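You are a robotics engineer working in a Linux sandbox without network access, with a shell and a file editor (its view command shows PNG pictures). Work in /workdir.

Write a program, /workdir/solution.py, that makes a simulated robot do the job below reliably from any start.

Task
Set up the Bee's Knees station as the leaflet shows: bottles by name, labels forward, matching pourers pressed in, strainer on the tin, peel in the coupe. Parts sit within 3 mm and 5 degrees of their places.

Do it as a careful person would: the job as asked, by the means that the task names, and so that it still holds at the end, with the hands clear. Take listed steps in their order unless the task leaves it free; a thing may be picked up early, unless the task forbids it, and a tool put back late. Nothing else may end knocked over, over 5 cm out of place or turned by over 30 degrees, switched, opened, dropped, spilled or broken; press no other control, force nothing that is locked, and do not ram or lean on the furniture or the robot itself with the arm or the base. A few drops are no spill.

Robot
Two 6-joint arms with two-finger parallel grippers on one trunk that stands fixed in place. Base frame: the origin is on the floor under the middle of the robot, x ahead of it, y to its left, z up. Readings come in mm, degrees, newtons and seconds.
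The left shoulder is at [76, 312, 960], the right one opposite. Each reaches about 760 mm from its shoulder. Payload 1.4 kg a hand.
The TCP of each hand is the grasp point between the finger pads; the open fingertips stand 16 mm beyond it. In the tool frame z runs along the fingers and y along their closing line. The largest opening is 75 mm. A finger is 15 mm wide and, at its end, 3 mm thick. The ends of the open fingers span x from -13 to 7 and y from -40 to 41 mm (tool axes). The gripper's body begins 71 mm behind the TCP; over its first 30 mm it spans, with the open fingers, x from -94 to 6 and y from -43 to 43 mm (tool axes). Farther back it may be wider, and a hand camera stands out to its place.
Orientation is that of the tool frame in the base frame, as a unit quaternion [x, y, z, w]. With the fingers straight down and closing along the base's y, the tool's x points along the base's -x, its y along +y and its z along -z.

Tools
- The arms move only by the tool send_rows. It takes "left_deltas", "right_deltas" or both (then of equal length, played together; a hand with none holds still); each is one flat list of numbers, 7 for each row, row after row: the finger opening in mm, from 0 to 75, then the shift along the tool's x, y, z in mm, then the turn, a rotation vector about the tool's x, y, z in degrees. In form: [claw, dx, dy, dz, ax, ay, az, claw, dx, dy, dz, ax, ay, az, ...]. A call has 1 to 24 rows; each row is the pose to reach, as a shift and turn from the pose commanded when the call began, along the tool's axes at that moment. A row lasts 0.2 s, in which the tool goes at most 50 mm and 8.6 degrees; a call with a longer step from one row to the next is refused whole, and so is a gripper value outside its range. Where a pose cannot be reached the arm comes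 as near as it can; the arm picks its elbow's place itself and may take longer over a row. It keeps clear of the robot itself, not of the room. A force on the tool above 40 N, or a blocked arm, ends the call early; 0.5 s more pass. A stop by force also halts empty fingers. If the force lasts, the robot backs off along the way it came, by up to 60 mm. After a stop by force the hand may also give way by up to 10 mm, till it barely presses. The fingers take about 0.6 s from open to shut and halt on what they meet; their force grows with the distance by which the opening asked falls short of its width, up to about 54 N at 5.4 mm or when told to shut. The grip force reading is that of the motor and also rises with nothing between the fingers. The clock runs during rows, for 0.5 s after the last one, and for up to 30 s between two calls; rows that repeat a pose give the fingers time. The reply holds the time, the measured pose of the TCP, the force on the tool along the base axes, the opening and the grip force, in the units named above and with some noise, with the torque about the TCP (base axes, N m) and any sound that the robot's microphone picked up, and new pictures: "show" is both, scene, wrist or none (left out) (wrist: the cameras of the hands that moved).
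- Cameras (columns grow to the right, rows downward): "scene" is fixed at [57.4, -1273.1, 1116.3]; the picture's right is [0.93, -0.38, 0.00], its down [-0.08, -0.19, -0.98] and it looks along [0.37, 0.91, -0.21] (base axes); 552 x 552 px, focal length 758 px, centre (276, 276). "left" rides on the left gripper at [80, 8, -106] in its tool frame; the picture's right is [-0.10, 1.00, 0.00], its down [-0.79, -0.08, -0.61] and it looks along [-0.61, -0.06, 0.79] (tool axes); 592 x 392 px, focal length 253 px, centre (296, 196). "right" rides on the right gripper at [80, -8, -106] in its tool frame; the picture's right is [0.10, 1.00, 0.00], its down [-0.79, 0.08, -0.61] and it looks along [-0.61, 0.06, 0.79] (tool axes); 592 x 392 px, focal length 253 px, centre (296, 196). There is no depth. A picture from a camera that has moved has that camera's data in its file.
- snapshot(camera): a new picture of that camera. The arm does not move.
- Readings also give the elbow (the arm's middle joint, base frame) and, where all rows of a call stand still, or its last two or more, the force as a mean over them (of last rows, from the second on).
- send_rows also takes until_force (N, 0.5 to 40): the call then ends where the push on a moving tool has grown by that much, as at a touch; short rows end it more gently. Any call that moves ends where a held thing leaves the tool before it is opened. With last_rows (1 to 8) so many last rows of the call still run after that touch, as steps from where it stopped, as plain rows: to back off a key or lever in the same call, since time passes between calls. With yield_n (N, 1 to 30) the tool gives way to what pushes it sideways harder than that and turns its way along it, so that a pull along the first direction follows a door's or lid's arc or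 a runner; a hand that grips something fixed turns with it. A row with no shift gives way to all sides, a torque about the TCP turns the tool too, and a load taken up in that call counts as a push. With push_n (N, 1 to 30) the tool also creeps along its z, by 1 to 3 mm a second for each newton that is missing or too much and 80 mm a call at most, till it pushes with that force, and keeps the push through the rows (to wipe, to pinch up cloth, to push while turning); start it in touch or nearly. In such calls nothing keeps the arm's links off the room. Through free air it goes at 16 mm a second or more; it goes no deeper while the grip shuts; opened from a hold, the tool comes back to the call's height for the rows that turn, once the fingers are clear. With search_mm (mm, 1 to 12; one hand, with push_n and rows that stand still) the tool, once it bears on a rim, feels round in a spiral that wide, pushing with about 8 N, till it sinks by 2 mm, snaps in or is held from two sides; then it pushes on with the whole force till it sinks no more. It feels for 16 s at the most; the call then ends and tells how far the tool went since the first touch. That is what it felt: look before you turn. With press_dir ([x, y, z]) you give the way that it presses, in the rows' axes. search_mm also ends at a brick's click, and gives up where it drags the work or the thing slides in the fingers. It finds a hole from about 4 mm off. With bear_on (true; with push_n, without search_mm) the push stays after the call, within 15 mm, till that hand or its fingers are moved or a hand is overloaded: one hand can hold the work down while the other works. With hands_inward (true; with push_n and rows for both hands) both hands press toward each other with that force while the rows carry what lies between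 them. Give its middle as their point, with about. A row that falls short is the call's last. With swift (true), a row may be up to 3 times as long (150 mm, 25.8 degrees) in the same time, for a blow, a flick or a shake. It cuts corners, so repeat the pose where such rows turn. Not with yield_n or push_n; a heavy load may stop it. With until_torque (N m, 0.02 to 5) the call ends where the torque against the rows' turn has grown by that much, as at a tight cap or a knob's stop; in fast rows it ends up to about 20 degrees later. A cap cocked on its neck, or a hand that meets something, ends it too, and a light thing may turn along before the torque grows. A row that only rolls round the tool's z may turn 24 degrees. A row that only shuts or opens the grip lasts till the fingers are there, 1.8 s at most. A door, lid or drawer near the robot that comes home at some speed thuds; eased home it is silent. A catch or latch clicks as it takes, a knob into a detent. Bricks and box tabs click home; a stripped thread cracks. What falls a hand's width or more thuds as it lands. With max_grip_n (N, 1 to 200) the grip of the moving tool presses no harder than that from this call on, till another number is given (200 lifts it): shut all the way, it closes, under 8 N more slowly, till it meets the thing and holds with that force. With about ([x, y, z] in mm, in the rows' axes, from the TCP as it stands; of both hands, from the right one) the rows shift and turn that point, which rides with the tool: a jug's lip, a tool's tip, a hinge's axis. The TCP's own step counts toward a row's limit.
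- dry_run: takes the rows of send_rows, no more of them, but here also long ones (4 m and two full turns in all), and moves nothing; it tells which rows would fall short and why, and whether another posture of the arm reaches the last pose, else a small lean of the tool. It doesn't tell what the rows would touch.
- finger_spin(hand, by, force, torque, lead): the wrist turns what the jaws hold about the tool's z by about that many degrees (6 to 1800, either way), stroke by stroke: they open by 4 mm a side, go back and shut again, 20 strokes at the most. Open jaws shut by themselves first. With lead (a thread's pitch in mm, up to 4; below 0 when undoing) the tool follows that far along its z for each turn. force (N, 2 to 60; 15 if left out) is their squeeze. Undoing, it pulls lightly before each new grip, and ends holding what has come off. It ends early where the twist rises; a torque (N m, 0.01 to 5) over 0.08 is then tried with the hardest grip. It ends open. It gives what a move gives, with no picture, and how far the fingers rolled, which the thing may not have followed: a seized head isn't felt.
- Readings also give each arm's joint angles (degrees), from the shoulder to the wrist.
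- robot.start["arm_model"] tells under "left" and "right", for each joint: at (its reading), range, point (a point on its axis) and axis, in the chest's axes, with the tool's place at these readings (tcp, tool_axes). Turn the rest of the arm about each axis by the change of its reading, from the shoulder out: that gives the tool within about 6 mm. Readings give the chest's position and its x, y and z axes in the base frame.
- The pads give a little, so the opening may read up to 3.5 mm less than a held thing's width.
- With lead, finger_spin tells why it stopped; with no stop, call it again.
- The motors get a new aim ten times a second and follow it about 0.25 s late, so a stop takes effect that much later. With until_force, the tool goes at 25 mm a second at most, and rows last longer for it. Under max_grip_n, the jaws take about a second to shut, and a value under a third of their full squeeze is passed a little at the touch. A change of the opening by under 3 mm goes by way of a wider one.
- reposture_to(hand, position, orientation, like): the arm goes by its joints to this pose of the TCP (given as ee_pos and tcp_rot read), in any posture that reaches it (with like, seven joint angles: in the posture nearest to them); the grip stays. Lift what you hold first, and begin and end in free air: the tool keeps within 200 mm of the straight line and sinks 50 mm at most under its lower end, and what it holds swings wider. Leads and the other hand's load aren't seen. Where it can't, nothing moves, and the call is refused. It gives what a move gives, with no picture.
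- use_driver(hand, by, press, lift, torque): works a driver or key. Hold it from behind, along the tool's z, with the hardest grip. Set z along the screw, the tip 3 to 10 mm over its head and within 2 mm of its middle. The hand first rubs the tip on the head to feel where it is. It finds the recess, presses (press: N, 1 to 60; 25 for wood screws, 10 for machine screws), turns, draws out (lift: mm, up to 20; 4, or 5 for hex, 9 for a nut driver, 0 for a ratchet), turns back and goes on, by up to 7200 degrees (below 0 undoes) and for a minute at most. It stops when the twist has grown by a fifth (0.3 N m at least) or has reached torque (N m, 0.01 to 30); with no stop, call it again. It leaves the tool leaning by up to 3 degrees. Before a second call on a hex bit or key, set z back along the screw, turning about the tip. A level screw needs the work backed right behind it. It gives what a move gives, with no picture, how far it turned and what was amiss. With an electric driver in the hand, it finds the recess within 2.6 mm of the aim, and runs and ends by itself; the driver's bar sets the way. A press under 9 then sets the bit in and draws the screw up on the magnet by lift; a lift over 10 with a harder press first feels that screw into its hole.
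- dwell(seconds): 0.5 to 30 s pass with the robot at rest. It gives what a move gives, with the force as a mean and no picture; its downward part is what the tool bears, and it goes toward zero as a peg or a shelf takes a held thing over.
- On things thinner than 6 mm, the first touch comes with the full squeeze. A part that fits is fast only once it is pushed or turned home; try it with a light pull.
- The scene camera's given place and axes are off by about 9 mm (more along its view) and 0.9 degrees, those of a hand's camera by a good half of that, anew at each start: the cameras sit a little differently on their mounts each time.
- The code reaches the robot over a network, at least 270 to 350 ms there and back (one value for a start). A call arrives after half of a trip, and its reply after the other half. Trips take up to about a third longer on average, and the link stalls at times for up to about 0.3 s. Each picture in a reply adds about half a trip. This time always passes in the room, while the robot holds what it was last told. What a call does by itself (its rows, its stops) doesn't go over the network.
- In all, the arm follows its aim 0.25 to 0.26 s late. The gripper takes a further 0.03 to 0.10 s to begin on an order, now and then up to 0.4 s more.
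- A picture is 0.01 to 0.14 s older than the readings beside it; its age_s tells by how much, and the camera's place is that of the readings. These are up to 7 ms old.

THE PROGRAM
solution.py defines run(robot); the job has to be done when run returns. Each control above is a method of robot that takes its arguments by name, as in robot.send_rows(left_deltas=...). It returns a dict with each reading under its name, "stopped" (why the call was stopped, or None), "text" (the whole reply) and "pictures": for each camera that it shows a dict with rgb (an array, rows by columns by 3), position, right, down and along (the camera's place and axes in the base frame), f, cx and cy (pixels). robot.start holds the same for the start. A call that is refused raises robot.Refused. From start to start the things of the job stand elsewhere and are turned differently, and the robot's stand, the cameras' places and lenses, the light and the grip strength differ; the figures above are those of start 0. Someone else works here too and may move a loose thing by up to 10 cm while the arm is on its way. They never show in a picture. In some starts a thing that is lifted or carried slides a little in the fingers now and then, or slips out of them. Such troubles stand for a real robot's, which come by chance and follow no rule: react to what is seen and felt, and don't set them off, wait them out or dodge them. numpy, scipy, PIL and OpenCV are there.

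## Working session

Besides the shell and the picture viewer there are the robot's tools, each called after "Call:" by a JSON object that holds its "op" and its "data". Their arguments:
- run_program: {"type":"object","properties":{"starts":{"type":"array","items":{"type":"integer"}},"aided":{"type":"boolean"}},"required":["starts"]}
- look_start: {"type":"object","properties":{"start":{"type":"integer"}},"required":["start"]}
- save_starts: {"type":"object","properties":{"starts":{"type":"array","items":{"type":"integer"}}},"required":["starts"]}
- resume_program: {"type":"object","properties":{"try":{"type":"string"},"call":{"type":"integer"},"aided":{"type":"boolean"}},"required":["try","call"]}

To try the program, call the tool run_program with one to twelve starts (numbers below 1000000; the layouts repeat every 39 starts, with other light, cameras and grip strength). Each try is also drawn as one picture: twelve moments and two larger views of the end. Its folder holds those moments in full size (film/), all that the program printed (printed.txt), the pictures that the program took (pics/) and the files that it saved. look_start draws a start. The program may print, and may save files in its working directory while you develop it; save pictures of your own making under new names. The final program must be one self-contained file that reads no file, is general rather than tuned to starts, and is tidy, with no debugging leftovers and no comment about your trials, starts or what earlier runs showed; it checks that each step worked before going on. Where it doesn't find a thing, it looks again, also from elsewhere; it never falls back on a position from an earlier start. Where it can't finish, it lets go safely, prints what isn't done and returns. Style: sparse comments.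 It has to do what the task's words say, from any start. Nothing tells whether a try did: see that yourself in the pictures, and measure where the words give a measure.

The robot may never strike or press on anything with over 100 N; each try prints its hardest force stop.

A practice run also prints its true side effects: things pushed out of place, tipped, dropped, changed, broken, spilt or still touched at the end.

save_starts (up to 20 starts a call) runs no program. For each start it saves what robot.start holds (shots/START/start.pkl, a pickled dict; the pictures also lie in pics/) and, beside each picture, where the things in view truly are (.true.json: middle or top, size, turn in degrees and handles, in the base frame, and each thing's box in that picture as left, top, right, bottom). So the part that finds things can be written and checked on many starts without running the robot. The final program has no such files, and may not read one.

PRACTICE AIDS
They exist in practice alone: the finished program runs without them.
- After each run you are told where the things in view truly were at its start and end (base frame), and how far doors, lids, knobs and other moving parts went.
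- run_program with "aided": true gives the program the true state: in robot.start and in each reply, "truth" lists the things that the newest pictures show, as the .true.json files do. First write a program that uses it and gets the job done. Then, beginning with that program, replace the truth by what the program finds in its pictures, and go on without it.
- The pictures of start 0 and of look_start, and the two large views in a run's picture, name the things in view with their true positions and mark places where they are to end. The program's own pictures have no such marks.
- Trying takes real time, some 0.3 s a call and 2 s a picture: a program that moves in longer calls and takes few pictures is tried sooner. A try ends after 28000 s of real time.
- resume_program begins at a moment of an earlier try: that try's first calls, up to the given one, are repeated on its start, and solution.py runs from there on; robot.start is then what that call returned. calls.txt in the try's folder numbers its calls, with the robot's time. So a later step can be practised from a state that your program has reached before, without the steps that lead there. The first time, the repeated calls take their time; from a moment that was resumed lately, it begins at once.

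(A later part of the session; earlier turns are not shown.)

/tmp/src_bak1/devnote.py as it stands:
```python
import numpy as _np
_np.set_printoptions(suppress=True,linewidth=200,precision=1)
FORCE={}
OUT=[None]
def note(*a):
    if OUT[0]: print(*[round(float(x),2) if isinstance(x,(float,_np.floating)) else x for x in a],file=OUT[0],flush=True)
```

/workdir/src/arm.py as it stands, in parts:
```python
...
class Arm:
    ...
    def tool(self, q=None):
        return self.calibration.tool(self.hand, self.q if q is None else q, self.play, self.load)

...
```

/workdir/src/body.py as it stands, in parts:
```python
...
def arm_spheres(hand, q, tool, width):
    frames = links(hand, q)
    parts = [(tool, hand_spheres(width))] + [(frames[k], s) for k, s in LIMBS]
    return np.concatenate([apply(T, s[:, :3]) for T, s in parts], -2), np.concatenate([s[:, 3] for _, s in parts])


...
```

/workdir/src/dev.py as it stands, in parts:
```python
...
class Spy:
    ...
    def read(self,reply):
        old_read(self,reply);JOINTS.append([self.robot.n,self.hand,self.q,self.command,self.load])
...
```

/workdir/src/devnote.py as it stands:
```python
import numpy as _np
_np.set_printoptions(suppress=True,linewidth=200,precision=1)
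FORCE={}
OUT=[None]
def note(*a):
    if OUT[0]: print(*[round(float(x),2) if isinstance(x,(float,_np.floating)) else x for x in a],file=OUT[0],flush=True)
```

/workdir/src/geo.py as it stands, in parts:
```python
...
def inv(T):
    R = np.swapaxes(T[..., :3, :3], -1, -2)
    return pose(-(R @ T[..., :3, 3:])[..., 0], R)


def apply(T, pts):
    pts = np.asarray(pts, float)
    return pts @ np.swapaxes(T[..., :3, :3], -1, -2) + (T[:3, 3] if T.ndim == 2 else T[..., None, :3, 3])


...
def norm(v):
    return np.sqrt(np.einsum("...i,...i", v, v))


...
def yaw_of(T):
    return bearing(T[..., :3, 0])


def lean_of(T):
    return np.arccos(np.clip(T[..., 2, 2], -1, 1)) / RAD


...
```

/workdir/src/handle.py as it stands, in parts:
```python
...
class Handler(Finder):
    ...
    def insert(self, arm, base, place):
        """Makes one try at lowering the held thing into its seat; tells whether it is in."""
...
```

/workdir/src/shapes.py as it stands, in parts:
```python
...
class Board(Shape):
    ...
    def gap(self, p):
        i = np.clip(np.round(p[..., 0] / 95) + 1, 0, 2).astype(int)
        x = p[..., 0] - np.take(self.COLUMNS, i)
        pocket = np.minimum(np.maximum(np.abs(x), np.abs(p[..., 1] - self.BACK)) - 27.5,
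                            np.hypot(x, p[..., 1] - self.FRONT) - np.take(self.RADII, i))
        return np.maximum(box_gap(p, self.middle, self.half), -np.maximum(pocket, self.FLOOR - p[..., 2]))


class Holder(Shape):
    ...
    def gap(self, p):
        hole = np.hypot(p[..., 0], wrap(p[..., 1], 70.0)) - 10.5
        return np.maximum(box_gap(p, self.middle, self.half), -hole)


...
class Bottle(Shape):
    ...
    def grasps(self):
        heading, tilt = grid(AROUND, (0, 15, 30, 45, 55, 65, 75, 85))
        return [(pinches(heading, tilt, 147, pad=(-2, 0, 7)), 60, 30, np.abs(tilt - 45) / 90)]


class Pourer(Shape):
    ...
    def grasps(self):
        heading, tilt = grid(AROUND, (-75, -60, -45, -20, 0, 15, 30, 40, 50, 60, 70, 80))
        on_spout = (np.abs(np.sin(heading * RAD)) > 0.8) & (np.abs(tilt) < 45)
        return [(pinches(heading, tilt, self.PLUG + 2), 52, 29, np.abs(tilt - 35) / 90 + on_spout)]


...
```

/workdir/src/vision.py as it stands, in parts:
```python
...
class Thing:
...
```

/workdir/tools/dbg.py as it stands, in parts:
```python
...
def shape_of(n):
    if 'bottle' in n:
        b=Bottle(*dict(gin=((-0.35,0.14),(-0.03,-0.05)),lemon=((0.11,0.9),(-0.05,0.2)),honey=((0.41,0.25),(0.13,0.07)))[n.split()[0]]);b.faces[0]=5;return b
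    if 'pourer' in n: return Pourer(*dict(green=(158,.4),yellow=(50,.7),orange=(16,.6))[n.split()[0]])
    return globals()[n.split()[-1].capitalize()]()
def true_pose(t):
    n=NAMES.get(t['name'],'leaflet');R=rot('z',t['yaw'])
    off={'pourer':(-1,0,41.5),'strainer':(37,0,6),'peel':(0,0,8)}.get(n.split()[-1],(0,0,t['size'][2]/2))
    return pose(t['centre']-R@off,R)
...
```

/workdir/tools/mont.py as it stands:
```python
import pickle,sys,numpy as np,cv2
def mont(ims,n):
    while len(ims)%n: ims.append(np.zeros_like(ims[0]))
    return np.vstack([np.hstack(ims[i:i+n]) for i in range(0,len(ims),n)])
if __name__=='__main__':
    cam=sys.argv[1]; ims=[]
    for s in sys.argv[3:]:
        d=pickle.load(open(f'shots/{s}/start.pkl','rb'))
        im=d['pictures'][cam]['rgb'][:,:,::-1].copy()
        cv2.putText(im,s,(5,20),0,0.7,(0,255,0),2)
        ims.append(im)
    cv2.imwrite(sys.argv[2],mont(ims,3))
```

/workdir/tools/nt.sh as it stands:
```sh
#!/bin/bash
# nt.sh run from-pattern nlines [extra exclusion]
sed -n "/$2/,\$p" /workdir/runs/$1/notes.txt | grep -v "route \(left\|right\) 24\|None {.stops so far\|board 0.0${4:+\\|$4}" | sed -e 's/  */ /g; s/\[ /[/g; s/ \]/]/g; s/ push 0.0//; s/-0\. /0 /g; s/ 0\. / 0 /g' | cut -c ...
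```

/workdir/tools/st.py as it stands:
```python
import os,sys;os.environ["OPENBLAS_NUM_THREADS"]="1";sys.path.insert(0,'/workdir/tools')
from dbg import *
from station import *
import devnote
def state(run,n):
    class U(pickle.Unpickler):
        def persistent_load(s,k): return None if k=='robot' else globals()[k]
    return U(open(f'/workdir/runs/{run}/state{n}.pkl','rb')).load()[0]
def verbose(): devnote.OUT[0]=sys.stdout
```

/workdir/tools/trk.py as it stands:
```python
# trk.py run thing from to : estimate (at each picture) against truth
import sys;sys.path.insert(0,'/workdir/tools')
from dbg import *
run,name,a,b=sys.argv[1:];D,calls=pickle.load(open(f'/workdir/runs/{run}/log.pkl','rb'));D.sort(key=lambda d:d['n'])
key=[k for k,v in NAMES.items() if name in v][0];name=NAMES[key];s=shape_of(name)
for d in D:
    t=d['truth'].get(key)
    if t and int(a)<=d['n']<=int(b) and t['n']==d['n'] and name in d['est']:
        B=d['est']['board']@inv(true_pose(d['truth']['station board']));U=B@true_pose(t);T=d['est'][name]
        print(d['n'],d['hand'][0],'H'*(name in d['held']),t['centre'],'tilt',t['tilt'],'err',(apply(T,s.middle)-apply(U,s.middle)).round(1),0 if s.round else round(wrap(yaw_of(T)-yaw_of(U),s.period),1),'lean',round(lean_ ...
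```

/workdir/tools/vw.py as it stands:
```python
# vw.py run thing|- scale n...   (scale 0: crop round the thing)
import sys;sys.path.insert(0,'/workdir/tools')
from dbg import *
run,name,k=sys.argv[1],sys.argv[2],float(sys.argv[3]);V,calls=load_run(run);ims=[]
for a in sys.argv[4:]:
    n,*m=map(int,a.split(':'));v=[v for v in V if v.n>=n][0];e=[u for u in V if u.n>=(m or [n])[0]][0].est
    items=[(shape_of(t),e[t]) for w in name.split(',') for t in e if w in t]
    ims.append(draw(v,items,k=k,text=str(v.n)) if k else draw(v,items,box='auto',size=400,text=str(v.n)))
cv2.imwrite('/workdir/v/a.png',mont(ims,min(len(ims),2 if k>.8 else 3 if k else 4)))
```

```bash
cd /workdir; cat > /tmp/a.py <<'E'
import sys,glob,re;sys.path.insert(0,'/workdir/tools')
from dbg import *
s=shape_of('green pourer');G=s.grasps()[0][0]
for run in sorted(glob.glob('runs/029*')):
    L=open(run+'/notes.txt').read().split('\n')
    for i,l in enumerate(L):
        if l.startswith('MOVE') and 'pourer' in l:
            p=np.array(l.split('[')[1].split(']')[0].split(),float);lean=float(l.split('] ')[1].split()[0])
            g=G[(norm(G[:,:3,3]-p)+abs(lean_of(G)-lean)).argmin()]
            j=next(k for k in range(i,len(L)) if 'gripped' in L[k]);st=[x for x in L[i:j] if 'step' in x]
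            print(run[-2:],l.split()[1],round(180-lean),apply(inv(g),(-13.9,0,81.3)).round(0),len(st),st[-1].split('miss')[1].split('lag')[0][:16],st[-1].split('push 0.0')[1],L[j][9:13])
E
python /tmp/a.py; ls runs/029_start14/pics | sed -n '108,116p'; python tools/vw.py 029_start14 yellow 1.3 620 624 628 632
```

```text
10 green 40 [-42.   7. -23.] 4  [ 0.5 -0.6 -0.3  [-0.4, -0.4, 0.4] 28.2
10 yellow 30 [-36.   7. -30.] 10  [-3.4 -2.3 -0.4  [-0.5, 1.4, 7.0] 37.8
10 yellow 30 [-37.   5. -29.] 6  [-0.3  0.9  1.4  [0.4, -0.4, -0.1] 28.5
10 orange 80 [-52.  13.  -5.] 10  [ 0.5  1.1 -2.1  [0.2, -3.3, 5.3] 28.5
14 green 40 [-43.   5. -22.] 4  [ 0.2 -0.7  0.7  [-0.1, 0.1, 1.3] 28.3
14 yellow 30 [-34.  11. -31.] 10  [-0.7  0.2 -2.3  [-8.7, 0.6, 25.5] 28.6
14 orange 50 [-31.   5. -34.] 6  [-0.2 -0.3 -0.2  [-2.2, 0.6, 0.8] 28.3
14 orange 40 [-26.  11. -36.] 4  [-0.6 -0.5 -0.6  [4.5, -1.2, -1.5] 28.2
15 green 50 [-47.   7. -15.] 4  [-0.5 -0.5 -0.4  [0.0, -1.0, 1.1] 28.4
15 yellow 40 [-41.   9. -24.] 8  [-0.9 -0.5 -0.2  [-1.8, 0.2, 2.0] 28.4
19 green 50 [-34.  11. -31.] 9  [ 0.1  0.3  0.1  [-3.3, 6.1, 1.1] 28.3
19 yellow 15 [ -1.  -5. -45.] 4  [-0.1  0.8  0.6  [4.0, 2.0, -0.7] 28.6
19 yellow 40 [-40.  11. -25.] 6  [ 0.4 -0.7  0.3  [-0.4, -0.9, 0.3] 28.3
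21 green 40 [-40.  11. -25.] 4  [ 0.3 -0.9  0.3  [0.4, -0.7, 1.5] 28.4
21 yellow 50 [-42.  13. -20.] 4  [ 0.5  0.1  0.   [1.1, -1.5, 0.3] 28.4
21 orange 40 [-26.  11. -36.] 5  [ 0.1  0.3  0.3  [-1.8, -0.7, 0.4] 28.4
22 green 40 [-43.   5. -22.] 5  [ 0.7 -0.8  0.5  [-2.0, 0.8, 0.3] 28.4
22 yellow 40 [-25.   9. -37.] 4  [ 0.4 -0.8 -0.9  [-1.5, 4.0, -0.2] 28.4
26 green 40 [-43.   5. -22.] 4  [-0.1 -0.5 -0.2  [-2.2, 1.0, 1.7] 28.3
26 yellow 20 [ 31.   0. -35.] 4  [ 0.8  0.3 -1.1  [0.1, 0.2, -0.3] 28.4
30 green 40 [-42.   7. -23.] 4  [ 0.7  0.   0.6  [-0.7, 0.0, 1.2] 28.3
30 yellow 30 [-36.   7. -30.] 4  [ 0.6  0.1  0.4  [-0.6, -0.5, 0.0] 28.3
31 green 50 [-47.   7. -15.] 5  [ 1.  -0.3  0.7  [-0.8, -0.2, -0.6] 28.1
31 yellow 40 [-26.  11. -36.] 4  [-0.1  0.6  0.2  [-2.9, 5.7, 0.6] 28.1
t5 green 50 [-46.   9. -16.] 5  [ 0.8 -0.9  0.4  [-2.5, 1.3, 1.1] 28.3
t5 yellow 40 [-41.   9. -24.] 6  [-0.8  0.7  0.4  [0.4, 0.4, 0.2] 28.4
t5 orange 50 [-33.  -9. -32.] 5  [-0.7 -0.5 -1.1  [-1.2, 0.1, 1.7] 28.3
t5 orange 40 [-26.  11. -36.] 4  [-0.  -0.1 -0.7  [-0.3, 1.9, 2.5] 28.3
1144_left.png
1172_right.json
1172_right.png
1177_right.json
1177_right.png
117_left.json
117_left.png
1182_right.json
1182_right.png
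```

View /workdir/v/a.png

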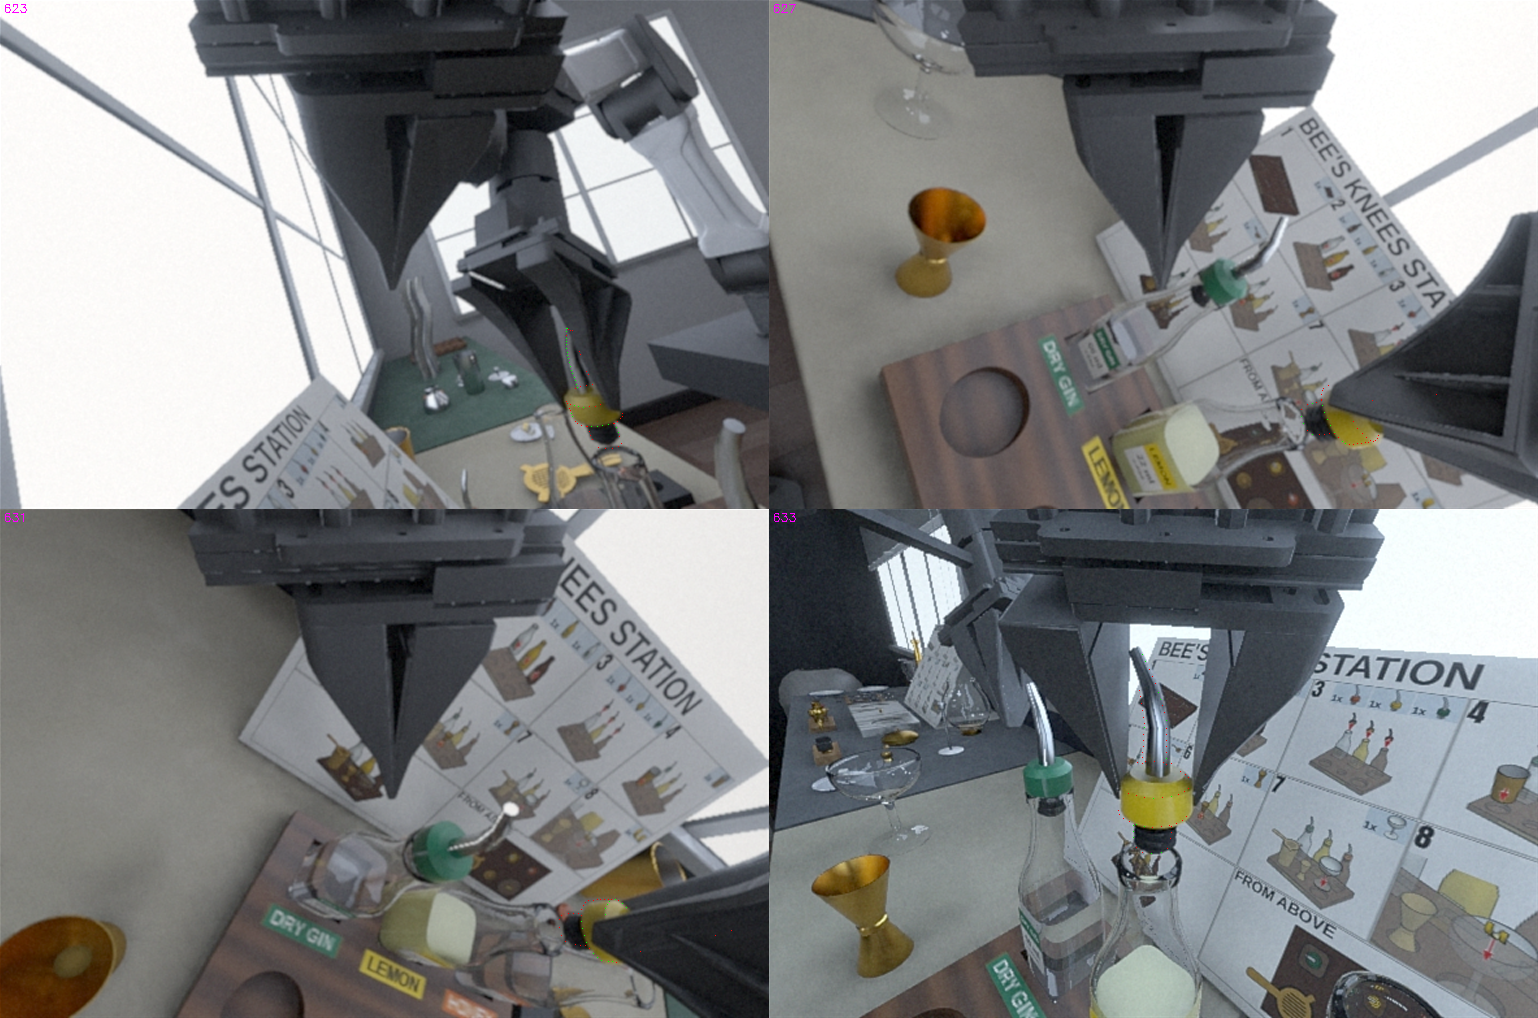

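```bash
cd /workdir; cat > /tmp/a.py <<'E'
import sys,glob,re;sys.path.insert(0,'/workdir/tools')
from st import *
for run,n,m in (('029_start10',515,547),('029_start14',578,609)):
    st=state(run,n);J=pickle.load(open(f'runs/{run}/joints.pkl','rb'));q=[j for j in J if j[0]==m][0][2];arm=st.arms[1]
    D,calls=pickle.load(open(f'runs/{run}/log.pkl','rb'));d=[d for d in D if d['n']<m][-1];B=d['est']['board']@inv(true_pose(d['truth']['station board']))
    P,r=arm_spheres('right',q,arm.tool(q),52)
    for name,T in (('est',d['est']['holder']),('true',B@true_pose(d['truth']['pourer holder']))):
        g=Thing('',Holder(),T).gap(P,40)-r;print(run,name,T[:3,3],yaw_of(T),g.min(),g.argmin())
E
python /tmp/a.py; tools/nt.sh 029_start21 "MOVE jigger" 24 'look'| cut -c1-250; python tools/trk.py 029_start21 jigger 1020 1060
```

```text
029_start10 est [ 403.74 -258.7   739.82] 89.97647259214507 1.192096253856286 0
029_start10 true [ 401.83 -259.43  740.  ] -90.44872259840841 0.8819380103695948 2
029_start14 est [ 415.65 -256.18  739.65] 90.1448834841351 1.3302312053866179 0
029_start14 true [ 415.37 -256.35  740.  ] -89.98478701325612 0.9626741189937422 0
MOVE jigger left [-1.7 -3. 97.3] 165.0 to [392.2 -56.5 750.] -138.55
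 refit jigger 56.6 0.56 0.44 [0 1. 0.2 -0.2 0 -0.] far 1.0
 step [400.7 169.1 879.2] miss [-0.6 1.3 -3.6 0.3 0.5 -0.3] lag [0.1 0.3 0.1 -0.1 0.1 -0.2] [0.5, -0.9, 1.3]
 step [401.9 171.1 861.3] miss [-0.7 1.5 -1.7 0.2 0.2 0.4] lag [0.1 0.4 0.2 -0.1 0.1 -0.] [0.7, -0.3, 1.4]
 refit jigger 66.1 0.59 0.52 [-0.1 -0.9 -0.2 -0.1 -0.2 0.] far 1.0
 step [402.5 172.1 845.2] miss [0.2 -0.8 -0.1 0.1 -0.2 -0.1] lag [0. 0.4 0.2 -0.2 0.2 -0.] [0.5, -1.4, 0.9]
 step [403. 173. 837.3] miss [0.5 -0.7 0.5 -0.2 0 -0.2] lag [0. 0.4 0.1 -0.2 0.1 -0.1] [2.6, -0.6, -0.6]
 gripped 45.1 46
 step [403. 173. 843.3] miss [2.2 -1.6 4.4 -0.3 -0.6 -0.] lag [0 0.1 -0.1 -0.1 0.1 -0.1] [0.8, -1.0, -1.2]
 step [403. 173. 853.3] miss [-0.4 -0.4 3.1 -0.2 -0.3 0.] lag [0 -0.2 -0.1 0.1 0 -0.] [-0.6, 0.1, -1.2]
TROUBLE the jigger slipped out of the fingers
 REPLY 1039 stopped in row 1 (left hand): the held thing left the tool; the commanded pose is now the measured one {'stopped in row 1 (left hand)': 'the held thing left the tool; the commanded pose is
TROUBLE the left arm stopped: stopped in row 1 (left hand): the held thing left the tool; the commanded pose is now the measured one
 step [404.2 173.3 870.6] miss [0. 0 0. 0 0. 0.] lag [0 0 0 0 0 0.] [-0.1, -0.9, -0.1]
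 step [400.1 166.6 930.1] miss [-0.4 -1.8 3.1 -0.1 -0.6 0.1] lag [-0.2 -0.3 0 0.1 0.1 0.3] [-1.0, 0.0, -1.3]
 doubt jigger 0.02 1.79
 doubt jigger 0.07 3.41
 doubt jigger 0.05 5.35
 refit jigger 207.8 0.05 0.05 [0.6 0.7 0.2 1. -0.7 -0.] far 1.07
REFIND the jigger is not where it was
 doubt jigger 0.03 4.14
 doubt jigger 0.06 5.84
 doubt jigger 0.01 8.21
 route left 20 4
1021 l  [408.0, 180.0, 786.0] tilt 0 err [ 0.2  0.6 -0.6] 0 lean 0.3
1025 l  [408.0, 180.0, 786.0] tilt 0 err [ 0.2  0.6 -0.6] 0 lean 0.3
1028 l  [408.0, 180.0, 786.0] tilt 0 err [-0.2  1.4  0.5] 0 lean 0.0
1032 l  [408.0, 180.0, 786.0] tilt 0 err [-0.2  2.5  0.7] 0 lean 0.2
1047 l  [504.0, 212.0, 762.0] tilt 88 err [-95.4 -29.2  58.5] 0 lean 0.4
1051 l  [504.0, 212.0, 762.0] tilt 88 err [-95.4 -29.2  58.5] 0 lean 0.4
1054 l  [504.0, 212.0, 762.0] tilt 88 err [-95.4 -29.2  58.5] 0 lean 0.4
1057 l  [504.0, 212.0, 762.0] tilt 88 err [-95.4 -29.2  58.5] 0 lean 0.4
```

```bash
cd /workdir; cat > tools/cl.py <<'E'
import sys,pickle
run,a,b=sys.argv[1:4];D,calls=pickle.load(open(f'/workdir/runs/{run}/log.pkl','rb'))
for n,k,kw,r in calls:
    if int(a)<=n<=int(b):
        h=next((x[:-7] for x in kw if x.endswith('deltas')),None)
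        print(n,k,h and (h[0],len(kw[h+'_deltas'])//7,kw[h+'_deltas'][0],r[h+'_ee_pos'],r[h+'_grip_width'],r[h+'_grip_force'],r[h+'_wrist_force']),r.get('clock'),r.get('heard',''),(r.get('stopped') or '')[:60])
E
python tools/cl.py 029_start21 1034 1042; tools/nt.sh 029_start14 "CHECKPOINT 1207" 44 'step\|look\|pin \|plan'; python tools/trk.py 029_start14 peel 1207 1330 | awk 'p!=$5$6$7$8$9{print}{p=$5$6$7$8$9}'
```

```text
1034 send_rows ('l', 1, 70.0, [406.3, 170.4, 839.4], 69.9, 0.0, [2.6, -0.6, -0.6]) 1818.7  
1035 send_rows ('l', 3, 0.0, [407.2, 171.5, 839.0], 45.1, 50.7, [0.2, -1.1, 1.2]) 1820.3  
1036 send_rows ('l', 1, 0.0, [405.2, 172.9, 841.4], 45.1, 50.6, [0.8, -1.0, -1.2]) 1821.3  
1037 send_rows ('l', 2, 0.0, [407.9, 171.6, 852.8], 45.1, 50.6, [-0.6, 0.1, -1.2]) 1822.5  
1038 send_rows ('l', 2, 0.0, [408.6, 171.2, 873.2], 9.2, 0.0, [5.8, -2.5, -1.0]) 1824.0  
1039 send_rows ('l', 1, 0.0, [408.5, 171.3, 873.3], 0.0, 36.6, [0.1, -0.3, 0.1]) 1825.0  stopped in row 1 (left hand): the held thing left the tool; 
1040 send_rows ('l', 1, 0.0, [408.5, 171.3, 873.3], 0.0, 36.9, [-0.1, -0.9, -0.1]) 1826.0  
1041 send_rows ('l', 3, 70.0, [408.5, 171.3, 873.3], 69.9, 0.0, [0.0, 0.3, -0.7]) 1827.8  
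1042 send_rows ('l', 7, 70.0, [404.7, 165.9, 929.6], 69.9, 0.0, [-1.0, 0.0, -1.3]) 1830.0  
CHECKPOINT 1207 peel
 refit peel 210.0 0.57 0.57 [-0.3 -0.6 0.7 0.4 0.1 -0.3] far 1.0
 refit peel 209.0 0.56 0.56 [0. 0 0.1 0.1 0 -0.] far 1.0
 in place? peel [-56.9 345.1 75.8 0 0. -9.4]
MOVE peel right [3.1 0 20.4] 160.0 to [350. -161.4 820.6] -89.98
 refit peel 69.0 0.59 0.52 [0.4 -0.8 1. 0 0 0.3] far 1.0
 refit peel 74.0 0.49 0.42 [-0.4 0.2 -0.2 0 0. -0.2] far 1.0
 gripped 15.0 15
 refit peel 46.0 0.29 0.21 [-0.5 -0.1 -0.1 -0.1 0 0.] far 1.14
 FAR 0.46 0.24 [0.9 -1.4 -0.2 -6.2 -1.1 0.7]
 refit coupe 361.0 0.4 0.36 [0.4 -1. -0.3 -0.1 -0.1 0.] far 1.0
 refit peel 142.5 0.32 0.24 [1.8 -0.7 0.7 0.3 -0.3 0.] far 0.98
 down 0.77
 refit peel 221.5 0.47 0.43 [1.2 -1.8 -0.1 -6.7 0 0.4] far 1.0
 in place? peel [-1.8 0.2 -0.8 6.3 0.2 -0.1]
MOVE peel right [3.1 0 20.4] 160.0 to [350.3 -162.4 820.4] -89.98
 refit peel 68.0 0.42 0.39 [-2.2 0.5 0.5 0.1 0 -0.3] far 0.99
 refit peel 60.0 0.34 0.31 [0.1 0 0 0 0. 0.6] far 1.0
 gripped 15.0 15
 refit peel 46.0 0.41 0.29 [-0.5 -0.8 -1. 0.2 0 -0.] far 1.2
 FAR 0.5 0.34 [-1. 0.9 -1.8 4. 0.1 0.5]
 refit coupe 314.5 0.38 0.3 [-0.3 -0.1 0.2 0 0 0.] far 1.0
 refit peel 135.0 0.33 0.31 [1.6 -1.5 1.1 -0.6 -0.3 2.5] far 1.01
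 down 0.36
 refit peel 205.5 0.5 0.45 [1.9 -1.6 -0.5 -7.2 0.4 -3.3] far 1.0
 in place? peel [-1.7 0.5 -0.1 7.2 -0.7 3.3]
MOVE peel right [4.5 0 20.4] 150.0 to [342.7 -317.5 740.] -110.0
 refit peel 64.0 0.43 0.42 [-2.1 0.9 1. 0.1 0 0.] far 0.99
 refit peel 18.0 0.42 0.29 [-0.2 -0.7 -0.2 0 0. 0.2] far 0.98
 gripped 15.4 15
 refit peel 47.0 0.28 0.06 [-0.4 1.1 1.6 0.1 0 -0.] far 1.01
 refit peel 48.0 0.28 0.06 [-0.3 0.1 0.4 0.1 0 0.1] far 1.3
 FAR 0.28 0.08 [-0.1 -0.9 1.4 -5. 1.8 1.6]
 down 5.03
 refit peel 206.5 0.48 0.44 [-3.2 1.2 -3.2 0.1 0 -0.6] far 1.0
 refit peel 206.5 0.48 0.44 [0. 0 -0.1 0 0 0.1] far 1.0
 in place? peel [9.6 153.7 78.7 0 0. 20.7]
MOVE peel right [3.1 0 20.4] 160.0 to [350. -162.5 820.6] -89.98
 refit peel 69.0 0.42 0.3 [-1.4 0.1 -0.2 0.1 0 0.2] far 1.0
 refit peel 75.0 0.38 0.32 [0.4 0.1 0 0 0 0.7] far 1.0
 gripped 15.0 15
 refit peel 47.0 0.35 0.25 [1. 0.5 0.7 0.1 -0.1 0.2] far 1.18
 FAR 0.45 0.38 [0 2.6 0.5 7.4 -2.7 1.1]
 refit coupe 357.0 0.37 0.28 [0.4 0 -0.4 -0.1 0 0.] far 1.0
1207 r  [391.0, -509.0, 752.0] tilt 176 err [ 0.7 -0.5  0.1] 0.7 lean 0.0
1232 r H [391.0, -509.0, 821.0] tilt 174 err [ 0.8 -2.4  1.9] -0.4 lean 0.2
1240 l H [337.0, -164.0, 889.0] tilt 172 err [-1.5 -0.9 -0. ] 0.1 lean 0.2
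1245 l H [337.0, -164.0, 888.0] tilt 172 err [-1.5 -0.9  1. ] 0.1 lean 0.2
1267 r  [336.0, -165.0, 828.0] tilt 168 err [-0.4 -0.3  1.3] -0.2 lean 0.4
1277 r  [336.0, -165.0, 828.0] tilt 168 err [ 0.8 -1.2  1.1] 0.1 lean 6.3
1281 r  [336.0, -165.0, 828.0] tilt 168 err [-1.4 -0.7  1.6] -0.1 lean 6.2
1289 r H [335.0, -167.0, 898.0] tilt 165 err [-1.5  0.1  1.3] 0.2 lean 6.2
1294 l H [338.0, -165.0, 889.0] tilt 166 err [-2.1 -0.1  0.1] 0.2 lean 0.4
1323 r  [336.0, -165.0, 828.0] tilt 164 err [-1.5 -1.   1.2] 4.0 lean 0.3
```

```bash
cd /workdir && wc -l src/*.py tools/* && cat src/geo.py src/shapes.py
```

```text
    157 src/arm.py
     99 src/body.py
     81 src/dev.py
      6 src/devnote.py
     43 src/explore1.py
     50 src/explore2.py
     72 src/explore3.py
     26 src/explore4.py
    227 src/find.py
    170 src/geo.py
    202 src/handle.py
     70 src/kin.py
    234 src/scene.py
    437 src/shapes.py
    178 src/station.py
    208 src/vision.py
    165 src/watch.py
      6 src/x_scan.py
      6 src/x_survey.py
     21 src/x_trunk.py
      0 tools/__pycache__
     23 tools/audit.py
    103 tools/boardfit.py
     27 tools/boardgeo.py
     14 tools/build.py
     33 tools/cal0.py
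     32 tools/cases.py
      6 tools/cl.py
     63 tools/dbg.py
     10 tools/ed.py
      9 tools/est.py
     31 tools/ev.py
     15 tools/fkcheck.py
      9 tools/jd.py
     51 tools/kinfit.py
     12 tools/mont.py
      3 tools/nt.sh
     10 tools/ov.py
     15 tools/pm.py
     17 tools/prep.py
     17 tools/rect.py
     14 tools/rect0.py
     34 tools/refine.py
     36 tools/simplan.py
      9 tools/st.py
     17 tools/stiff.py
     15 tools/survey.py
     19 tools/tfind.py
     10 tools/trk.py
      9 tools/vw.py
   3121 totalwc: tools/__pycache__: Is a directory
```

```bash
cd /workdir && cat src/body.py src/arm.py
```

```text
from vision import *
# ---------------------------------------------------------------- the robot's own body

FINGER = np.array([(x, r + 0.04 * max(-z, 0), z, r) for z, r, xs in (
    (14.5, 1.5, (5.5, 0, -5.5)), (9, 2, (5, -2, -10)), (1, 2.5, (5, -6, -16)), (-9, 3.5, (4, -10, -24)),
    (-21, 5.5, (3, -15, -33)), (-35, 8.5, (1, -21, -43)), (-53, 13, (-3, -27, -51, -75))) for x in xs])
PALM = np.array([(x, y, -85, 23) for x in (-15, -44, -73) for y in (-25, 25)]
                + [(x, y, -68, 13) for x in (-6, -82) for y in (-58, -30, 0, 30, 58)]
                + [(-44, 0, z, 32) for z in (-115, -145, -175)]
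                + [(x, 0, -123, 11) for x in (5, 30, 55)] + [(90, y, -119, 19) for y in (-8, 8)], float)
LIMBS = ((4, np.array([(x, 0, 0, 38) for x in (-25, 25)], float)),
         (3, np.array([(0, 0, 0, 42), (35, 0, -35, 36), (50, 0, -74, 42)], float)),
         (2, np.array([(x, 0, min(x, 60), 45) for x in (0, 50, 100, 150, 200)], float)),
         (1, np.array([(0, 0, z, 52) for z in (50, 100, 150, 200)], float)),
         (0, np.array([(5, 0, z, 62) for z in (-60, 0)], float)))
FINGER_HULL = np.array([(7, 0, 17), (7, 2, 17), (-7, 0, 16), (-7, 2.5, 16), (9, 22, -47), (9, 24, -66), (9, 3, -62),
                        (-20, 0, 1), (-90, 2, -53), (-90, 25, -53)], float)
PALM_HULL = np.stack(grid((-94, 7), (-76, 76), (-58, -101)), 1)
TIPS, HAND = 2 * 12, 2 * len(FINGER) + len(PALM)


def hand_spheres(width):
    """Centres and radii in the tool frame, the finger ends first."""
    finger = FINGER + (0, width / 2, 0, 0)
    return np.vstack([np.stack([finger, finger * (1, -1, 1, 1)], 1).reshape(-1, 4), PALM])


def arm_spheres(hand, q, tool, width):
    frames = links(hand, q)
    parts = [(tool, hand_spheres(width))] + [(frames[k], s) for k, s in LIMBS]
    return np.concatenate([apply(T, s[:, :3]) for T, s in parts], -2), np.concatenate([s[:, 3] for _, s in parts])


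def camera_pose(picture):
    U, _, V = np.linalg.svd(np.c_[picture["right"], picture["down"], picture["along"]])
    return pose(picture["position"], U @ V)


class Calibration:
    """A Kalman filter over the errors of both arms and the board's place, fed with sightings of the board.

    An arm's errors are the camera's mount, the joints' zeros, their flex and play, and the pose of its base."""
    MEAN = np.r_[[0] * 6, 0, 0.3, 0, 0.3, 0, 0, 0, 0.04, 0.07, 0.35, 1.3, 0, 0.35, 0.11, 0, 0, -1.5, 0, -1.0, 0]
    SIGMA = np.r_[4, 4, 9, [0.55] * 3, 0.6, 0.6, 0.8, 2, 1.8, 2.8, 0.001, 0.03, 0.06, 0.15, 0.4, 0.001,
                  0.4, 0.04, 8, 4, 4, 0.3, 0.4, 0.2]
    SCATTER = np.array([0.05, 0.03, 0.03, 0.06, 0.06, 0.06])
    BOARD = np.array([50.0, 50.0, 10.0])

    def __init__(self):
        n = len(self.MEAN)
        self.part = {"left": slice(0, n), "right": slice(n, 2 * n)}
        self.x = np.r_[self.MEAN, self.MEAN, 0, 0, 0]
        self.forget()

    def forget(self):
        self.P = spread(*self.SIGMA, *self.SIGMA, *self.BOARD)

    def move_board(self, T):
        self.x[-3:] = *T[:2, 3], yaw_of(T)
        self.P[-3:, -3:] += spread(*self.BOARD)

    def anchor(self):
        """Ties the frame to the board as it stands, so that places already found stay valid."""
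        self.P = self.P - self.P[:, -3:] @ np.linalg.solve(self.P[-3:, -3:] + spread(0, 0, 0), self.P[-3:])

    def board(self, x=None):
        x = self.x if x is None else x
        return pose(x[..., -3:] * (1, 1, 0) + UP * TABLE, rot("z", x[..., -1]))

    def tool(self, hand, q, play=0.0, load=0.0, x=None):
        x = (self.x if x is None else x)[..., self.part[hand]]
        torque = gravity_torque(hand, q, load)
        q = q + x[..., 6:12] + x[..., 12:18] * torque
        q[..., 3] += x[..., 18] * np.tanh(torque[..., 3] / 0.05)
        q[..., 0] -= x[..., 19] * play
        base = pose(shoulder(hand))
        return nudge(base, x[..., 20:]) @ inv(base) @ links(hand, q)[-1]

    def mount(self, hand, x=None):
        x = (self.x if x is None else x)[..., self.part[hand]]
        return pose(x[..., :3], rotvec(x[..., 3:6]))

    def camera(self, shot):
        """The camera's pose, how the seen board depends on the errors, and the covariances of both."""
        hand, q, play, load, mount = shot[:5]
        n = len(self.x)
        x = self.x + 0.01 * np.eye(n + 1, n, -1)
        C = self.tool(hand, q, play, load, x) @ mount @ self.mount(hand, x)
        H = offset(self.board(), C[0] @ inv(C[1:]) @ self.board(x[1:])).T * 100
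        loose = self.SCATTER * (1 + 5 * load)
        loose[3] += (0.1 + abs(self.x[self.part[hand]][18])) * np.exp(-(gravity_torque(hand, q, load)[3] / 0.15) ** 2)
        joints = H[:, self.part[hand]][:, 6:12] * loose
        return C[0], H, H @ self.P @ H.T + joints @ joints.T + spread(0.15, 0.15, 0.15, 0.03, 0.03, 0.03)

    def learn(self, H, S, seen, cov):
        gain = self.P @ H.T @ np.linalg.inv(S)
        self.x = self.x + gain @ offset(self.board(), seen)
        self.P = self.P - gain @ (S - cov) @ gain.T
        self.P = (self.P + self.P.T) / 2
from body import *
# ---------------------------------------------------------------- driving an arm

Shot = namedtuple("Shot", "hand q play load mount width spheres picture")


def to_chart(q):
    """Joint angles with the wrist's replaced by heading, bank and tilt: lines in these keep a load upright."""
    wrist = np.stack([q[..., 1:4].sum(-1) - 180, q[..., 4], q[..., 5]], -1)
    return np.concatenate([q[..., :3], Rot.from_euler("YXZ", wrist, True).as_euler("ZXY", True)], -1)


def from_chart(u):
    q = np.concatenate([u[..., :3], Rot.from_euler("ZXY", u[..., 3:], True).as_euler("YXZ", True)], -1)
    q[..., 3] += 180 - q[..., 1] - q[..., 2]
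    return q


class Arm:
    """Poses given to and taken from an arm are true ones; joint angles are as the motors read them."""
    STIFFNESS = np.array([80.0, 70.0, 95.0, 10.0, 10.0, 10.0]) * RAD

    def __init__(self, robot, hand, calibration):
        self.robot, self.hand, self.calibration = robot, hand, calibration
        self.command = self.reading(robot.start)
        self.given_mount = inv(self.command) @ camera_pose(robot.start["pictures"][hand])
        self.q = ik(hand, self.command)[0]
        self.width, self.claw = robot.start[hand + "_grip_width"], 75.0
        self.lag, self.play, self.adrift, self.sounds = np.zeros(6), 0.0, False, ""
        self.held, self.hold, self.load = None, None, 0.0
        self.near, self.grasp, self.source = None, None, None
        self.target = self.tool()

    def reading(self, reply):
        return pose(reply[self.hand + "_ee_pos"], Rot.from_quat(reply[self.hand + "_tcp_rot"]).as_matrix())

    def read(self, reply):
        q = ik(self.hand, self.reading(reply))[0]
        self.play = np.clip(self.play + (q[0] - self.q[0]) / 0.11, -1, 1)
        self.sounds += reply.get("heard", "")
        self.q, self.width = q, reply[self.hand + "_grip_width"]
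        self.carry()

    def carry(self):
        if self.held:
            self.held.pose = self.tool() @ self.hold

    def tool(self, q=None):
        return self.calibration.tool(self.hand, self.q if q is None else q, self.play, self.load)

    def mount(self):
        return self.given_mount @ self.calibration.mount(self.hand)

    def solve(self, T, passes=3):
        q, room = ik(self.hand, T)
        for _ in range(passes):
            q, room = ik(self.hand, links(self.hand, q)[-1] @ inv(self.tool(q)) @ T)
        return q, room

    def spheres(self):
        return np.column_stack(arm_spheres(self.hand, self.q, self.tool(), self.width))

    def give(self, q, point, force):
        """How far the joints must be told to go beyond q for a point of the tool to push with a force."""
        p = (links(self.hand, q + 0.01 * np.eye(7, 6, -1))[-1] @ np.append(point, 1.0))[:, :3]
        return (p[1:] - p[0]) @ force * 0.1 / RAD / self.STIFFNESS

    def braced(self, q):
        """The joint angles to ask for, so that the arm stands at q under its load."""
        return q + self.give(q, apply(self.hold, self.held.shape.middle), 9.81 * self.load * UP) if self.held else q

    def send(self, path, wanted=None):
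        poses = links(self.hand, np.array(path))[-1]
        steps = inv(self.command) @ poses
        rows = np.c_[np.full(len(steps), self.claw), steps[:, :3, 3], logrot(steps[:, :3, :3])]
        try:
            reply = self.robot.send_rows(**{self.hand + "_deltas": rows.ravel().tolist()})
        except self.robot.Refused as refusal:
            raise Trouble(f"a move was refused: {refusal}") from None
        self.read(reply)
        self.command = poses[-1]
        fault = reply["stopped"] or next((key for key in reply if "out of reach" in key), None)
        thing = self.held
        if thing and self.width < 0.4 * self.grasp.width:
            self.held, self.load = None, 0.0
        elif wanted is not None and norm(offset(links(self.hand, wanted)[-1], self.reading(reply))[:3]) > 15 + 30 * self.load:
            fault = fault or "it is off its way"
        if fault:
            self.command, self.target, self.lag, self.adrift = self.reading(reply), self.tool(), np.zeros(6), True
        if thing is not self.held:
            raise Slip(f"the {thing.name} slipped out of the fingers")
        if fault:
            raise Trouble(f"the {self.hand} arm stopped: {fault}")

    def travel(self, nodes):
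        """Goes through free air, from node to node of a route."""
        if self.adrift:
            try:
                self.read(self.robot.reposture_to(hand=self.hand, position=self.command[:3, 3].tolist(),
                                                  orientation=Rot.from_matrix(self.command[:3, :3]).as_quat().tolist()))
                self.adrift = False
            except self.robot.Refused:
                pass
        shift, turn = (24.0, 6.0) if self.held else (38.0, 7.5)
        for a, b in zip(nodes, nodes[1:]):
            poses = links(self.hand, from_chart(np.linspace(a, b, 31)))[-1]
            steps = offset(poses[:-1], poses[1:])
            done = np.r_[0, np.maximum(norm(steps[:, :3]) / shift, norm(steps[:, 3:]) / turn).cumsum()]
            ends = np.linspace(0, done[-1], int(done[-1] / 20) + 2)
            for begin, end in zip(ends, ends[1:]):
                rows = np.arange(int(end - begin) + 4) + 1
                speed = np.minimum(np.minimum(rows, rows[::-1]) / 4, 1)
                share = np.interp(begin + (end - begin) * speed.cumsum() / speed.sum(), done, np.linspace(0, 1, 31))
                path = from_chart(a + np.outer(share, b - a))
                self.send([self.braced(q) for q in path], path[-1])
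        self.lag, self.target = np.zeros(6), self.tool(from_chart(nodes[-1]))

    def step(self, T, learn=(1, 1, 1, 1, 1, 1), point=(0, 0, 0), push=0.0):
        """Goes straight to T and learns how the soft joints lag; returns how far a point of the tool is from its aim."""
        (begin, end), room = self.solve(np.array([self.target, T]))
        if room[1] < -1:
            raise Trouble(f"the {self.hand} arm cannot reach")
        first, last = ik(self.hand, self.command)[0], self.braced(end) + self.lag + self.give(end, point, -push * UP)
        way = offset(self.command, links(self.hand, last)[-1])
        rows = int(max(norm(way[:3]) / 10, norm(way[3:]) / 3)) + 1
        share = np.arange(1, rows + 1)[:, None] / rows
        straight = self.solve(nudge(self.target, share * offset(self.target, T)))[0]
        self.send(straight + (1 - share) * (first - begin) + share * (last - end))
        self.target, tool = T, self.tool()
        miss = offset(tool @ pose(point), T @ pose(point))
        wanted = self.solve(nudge(tool @ pose(point), miss * learn) @ inv(pose(point)))[0]
        self.lag = np.clip(self.lag + 0.55 * (wanted - self.q), -3.0, 3.0)
        note("   step", T[:3, 3], "miss", miss, "lag", self.lag, "push", push, FORCE.get(self.hand))
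        return miss

    def move_held(self, T, learn, push):
        return self.step(T @ inv(self.hold), learn, self.hold[:3, 3], push)

    def glide(self, T, within=0.7, point=(0, 0, 0)):
        for _ in range(7):
            miss = self.step(T, point=point)
            if norm(miss * (1, 1, 0.5, 0.7, 0.7, 0.4)) < within:
                return
        if norm(miss[:3]) > within + 3:
            raise Trouble(f"the {self.hand} hand is held up")

    def set_claw(self, opening, **options):
        self.claw = opening
        rows = [float(opening), 0, 0, 0, 0, 0, 0] * 3
        self.read(self.robot.send_rows(**{self.hand + "_deltas": rows}, **options))

    def snapshot(self, other):
        reply = self.robot.dwell(seconds=0.5)
        self.read(reply)
        picture = self.robot.snapshot(camera=self.hand)["pictures"][self.hand]
        mount = inv(self.reading(reply)) @ camera_pose(picture)
        return Shot(self.hand, self.q, self.play, self.load, mount, self.width, other.spheres(), picture)
```

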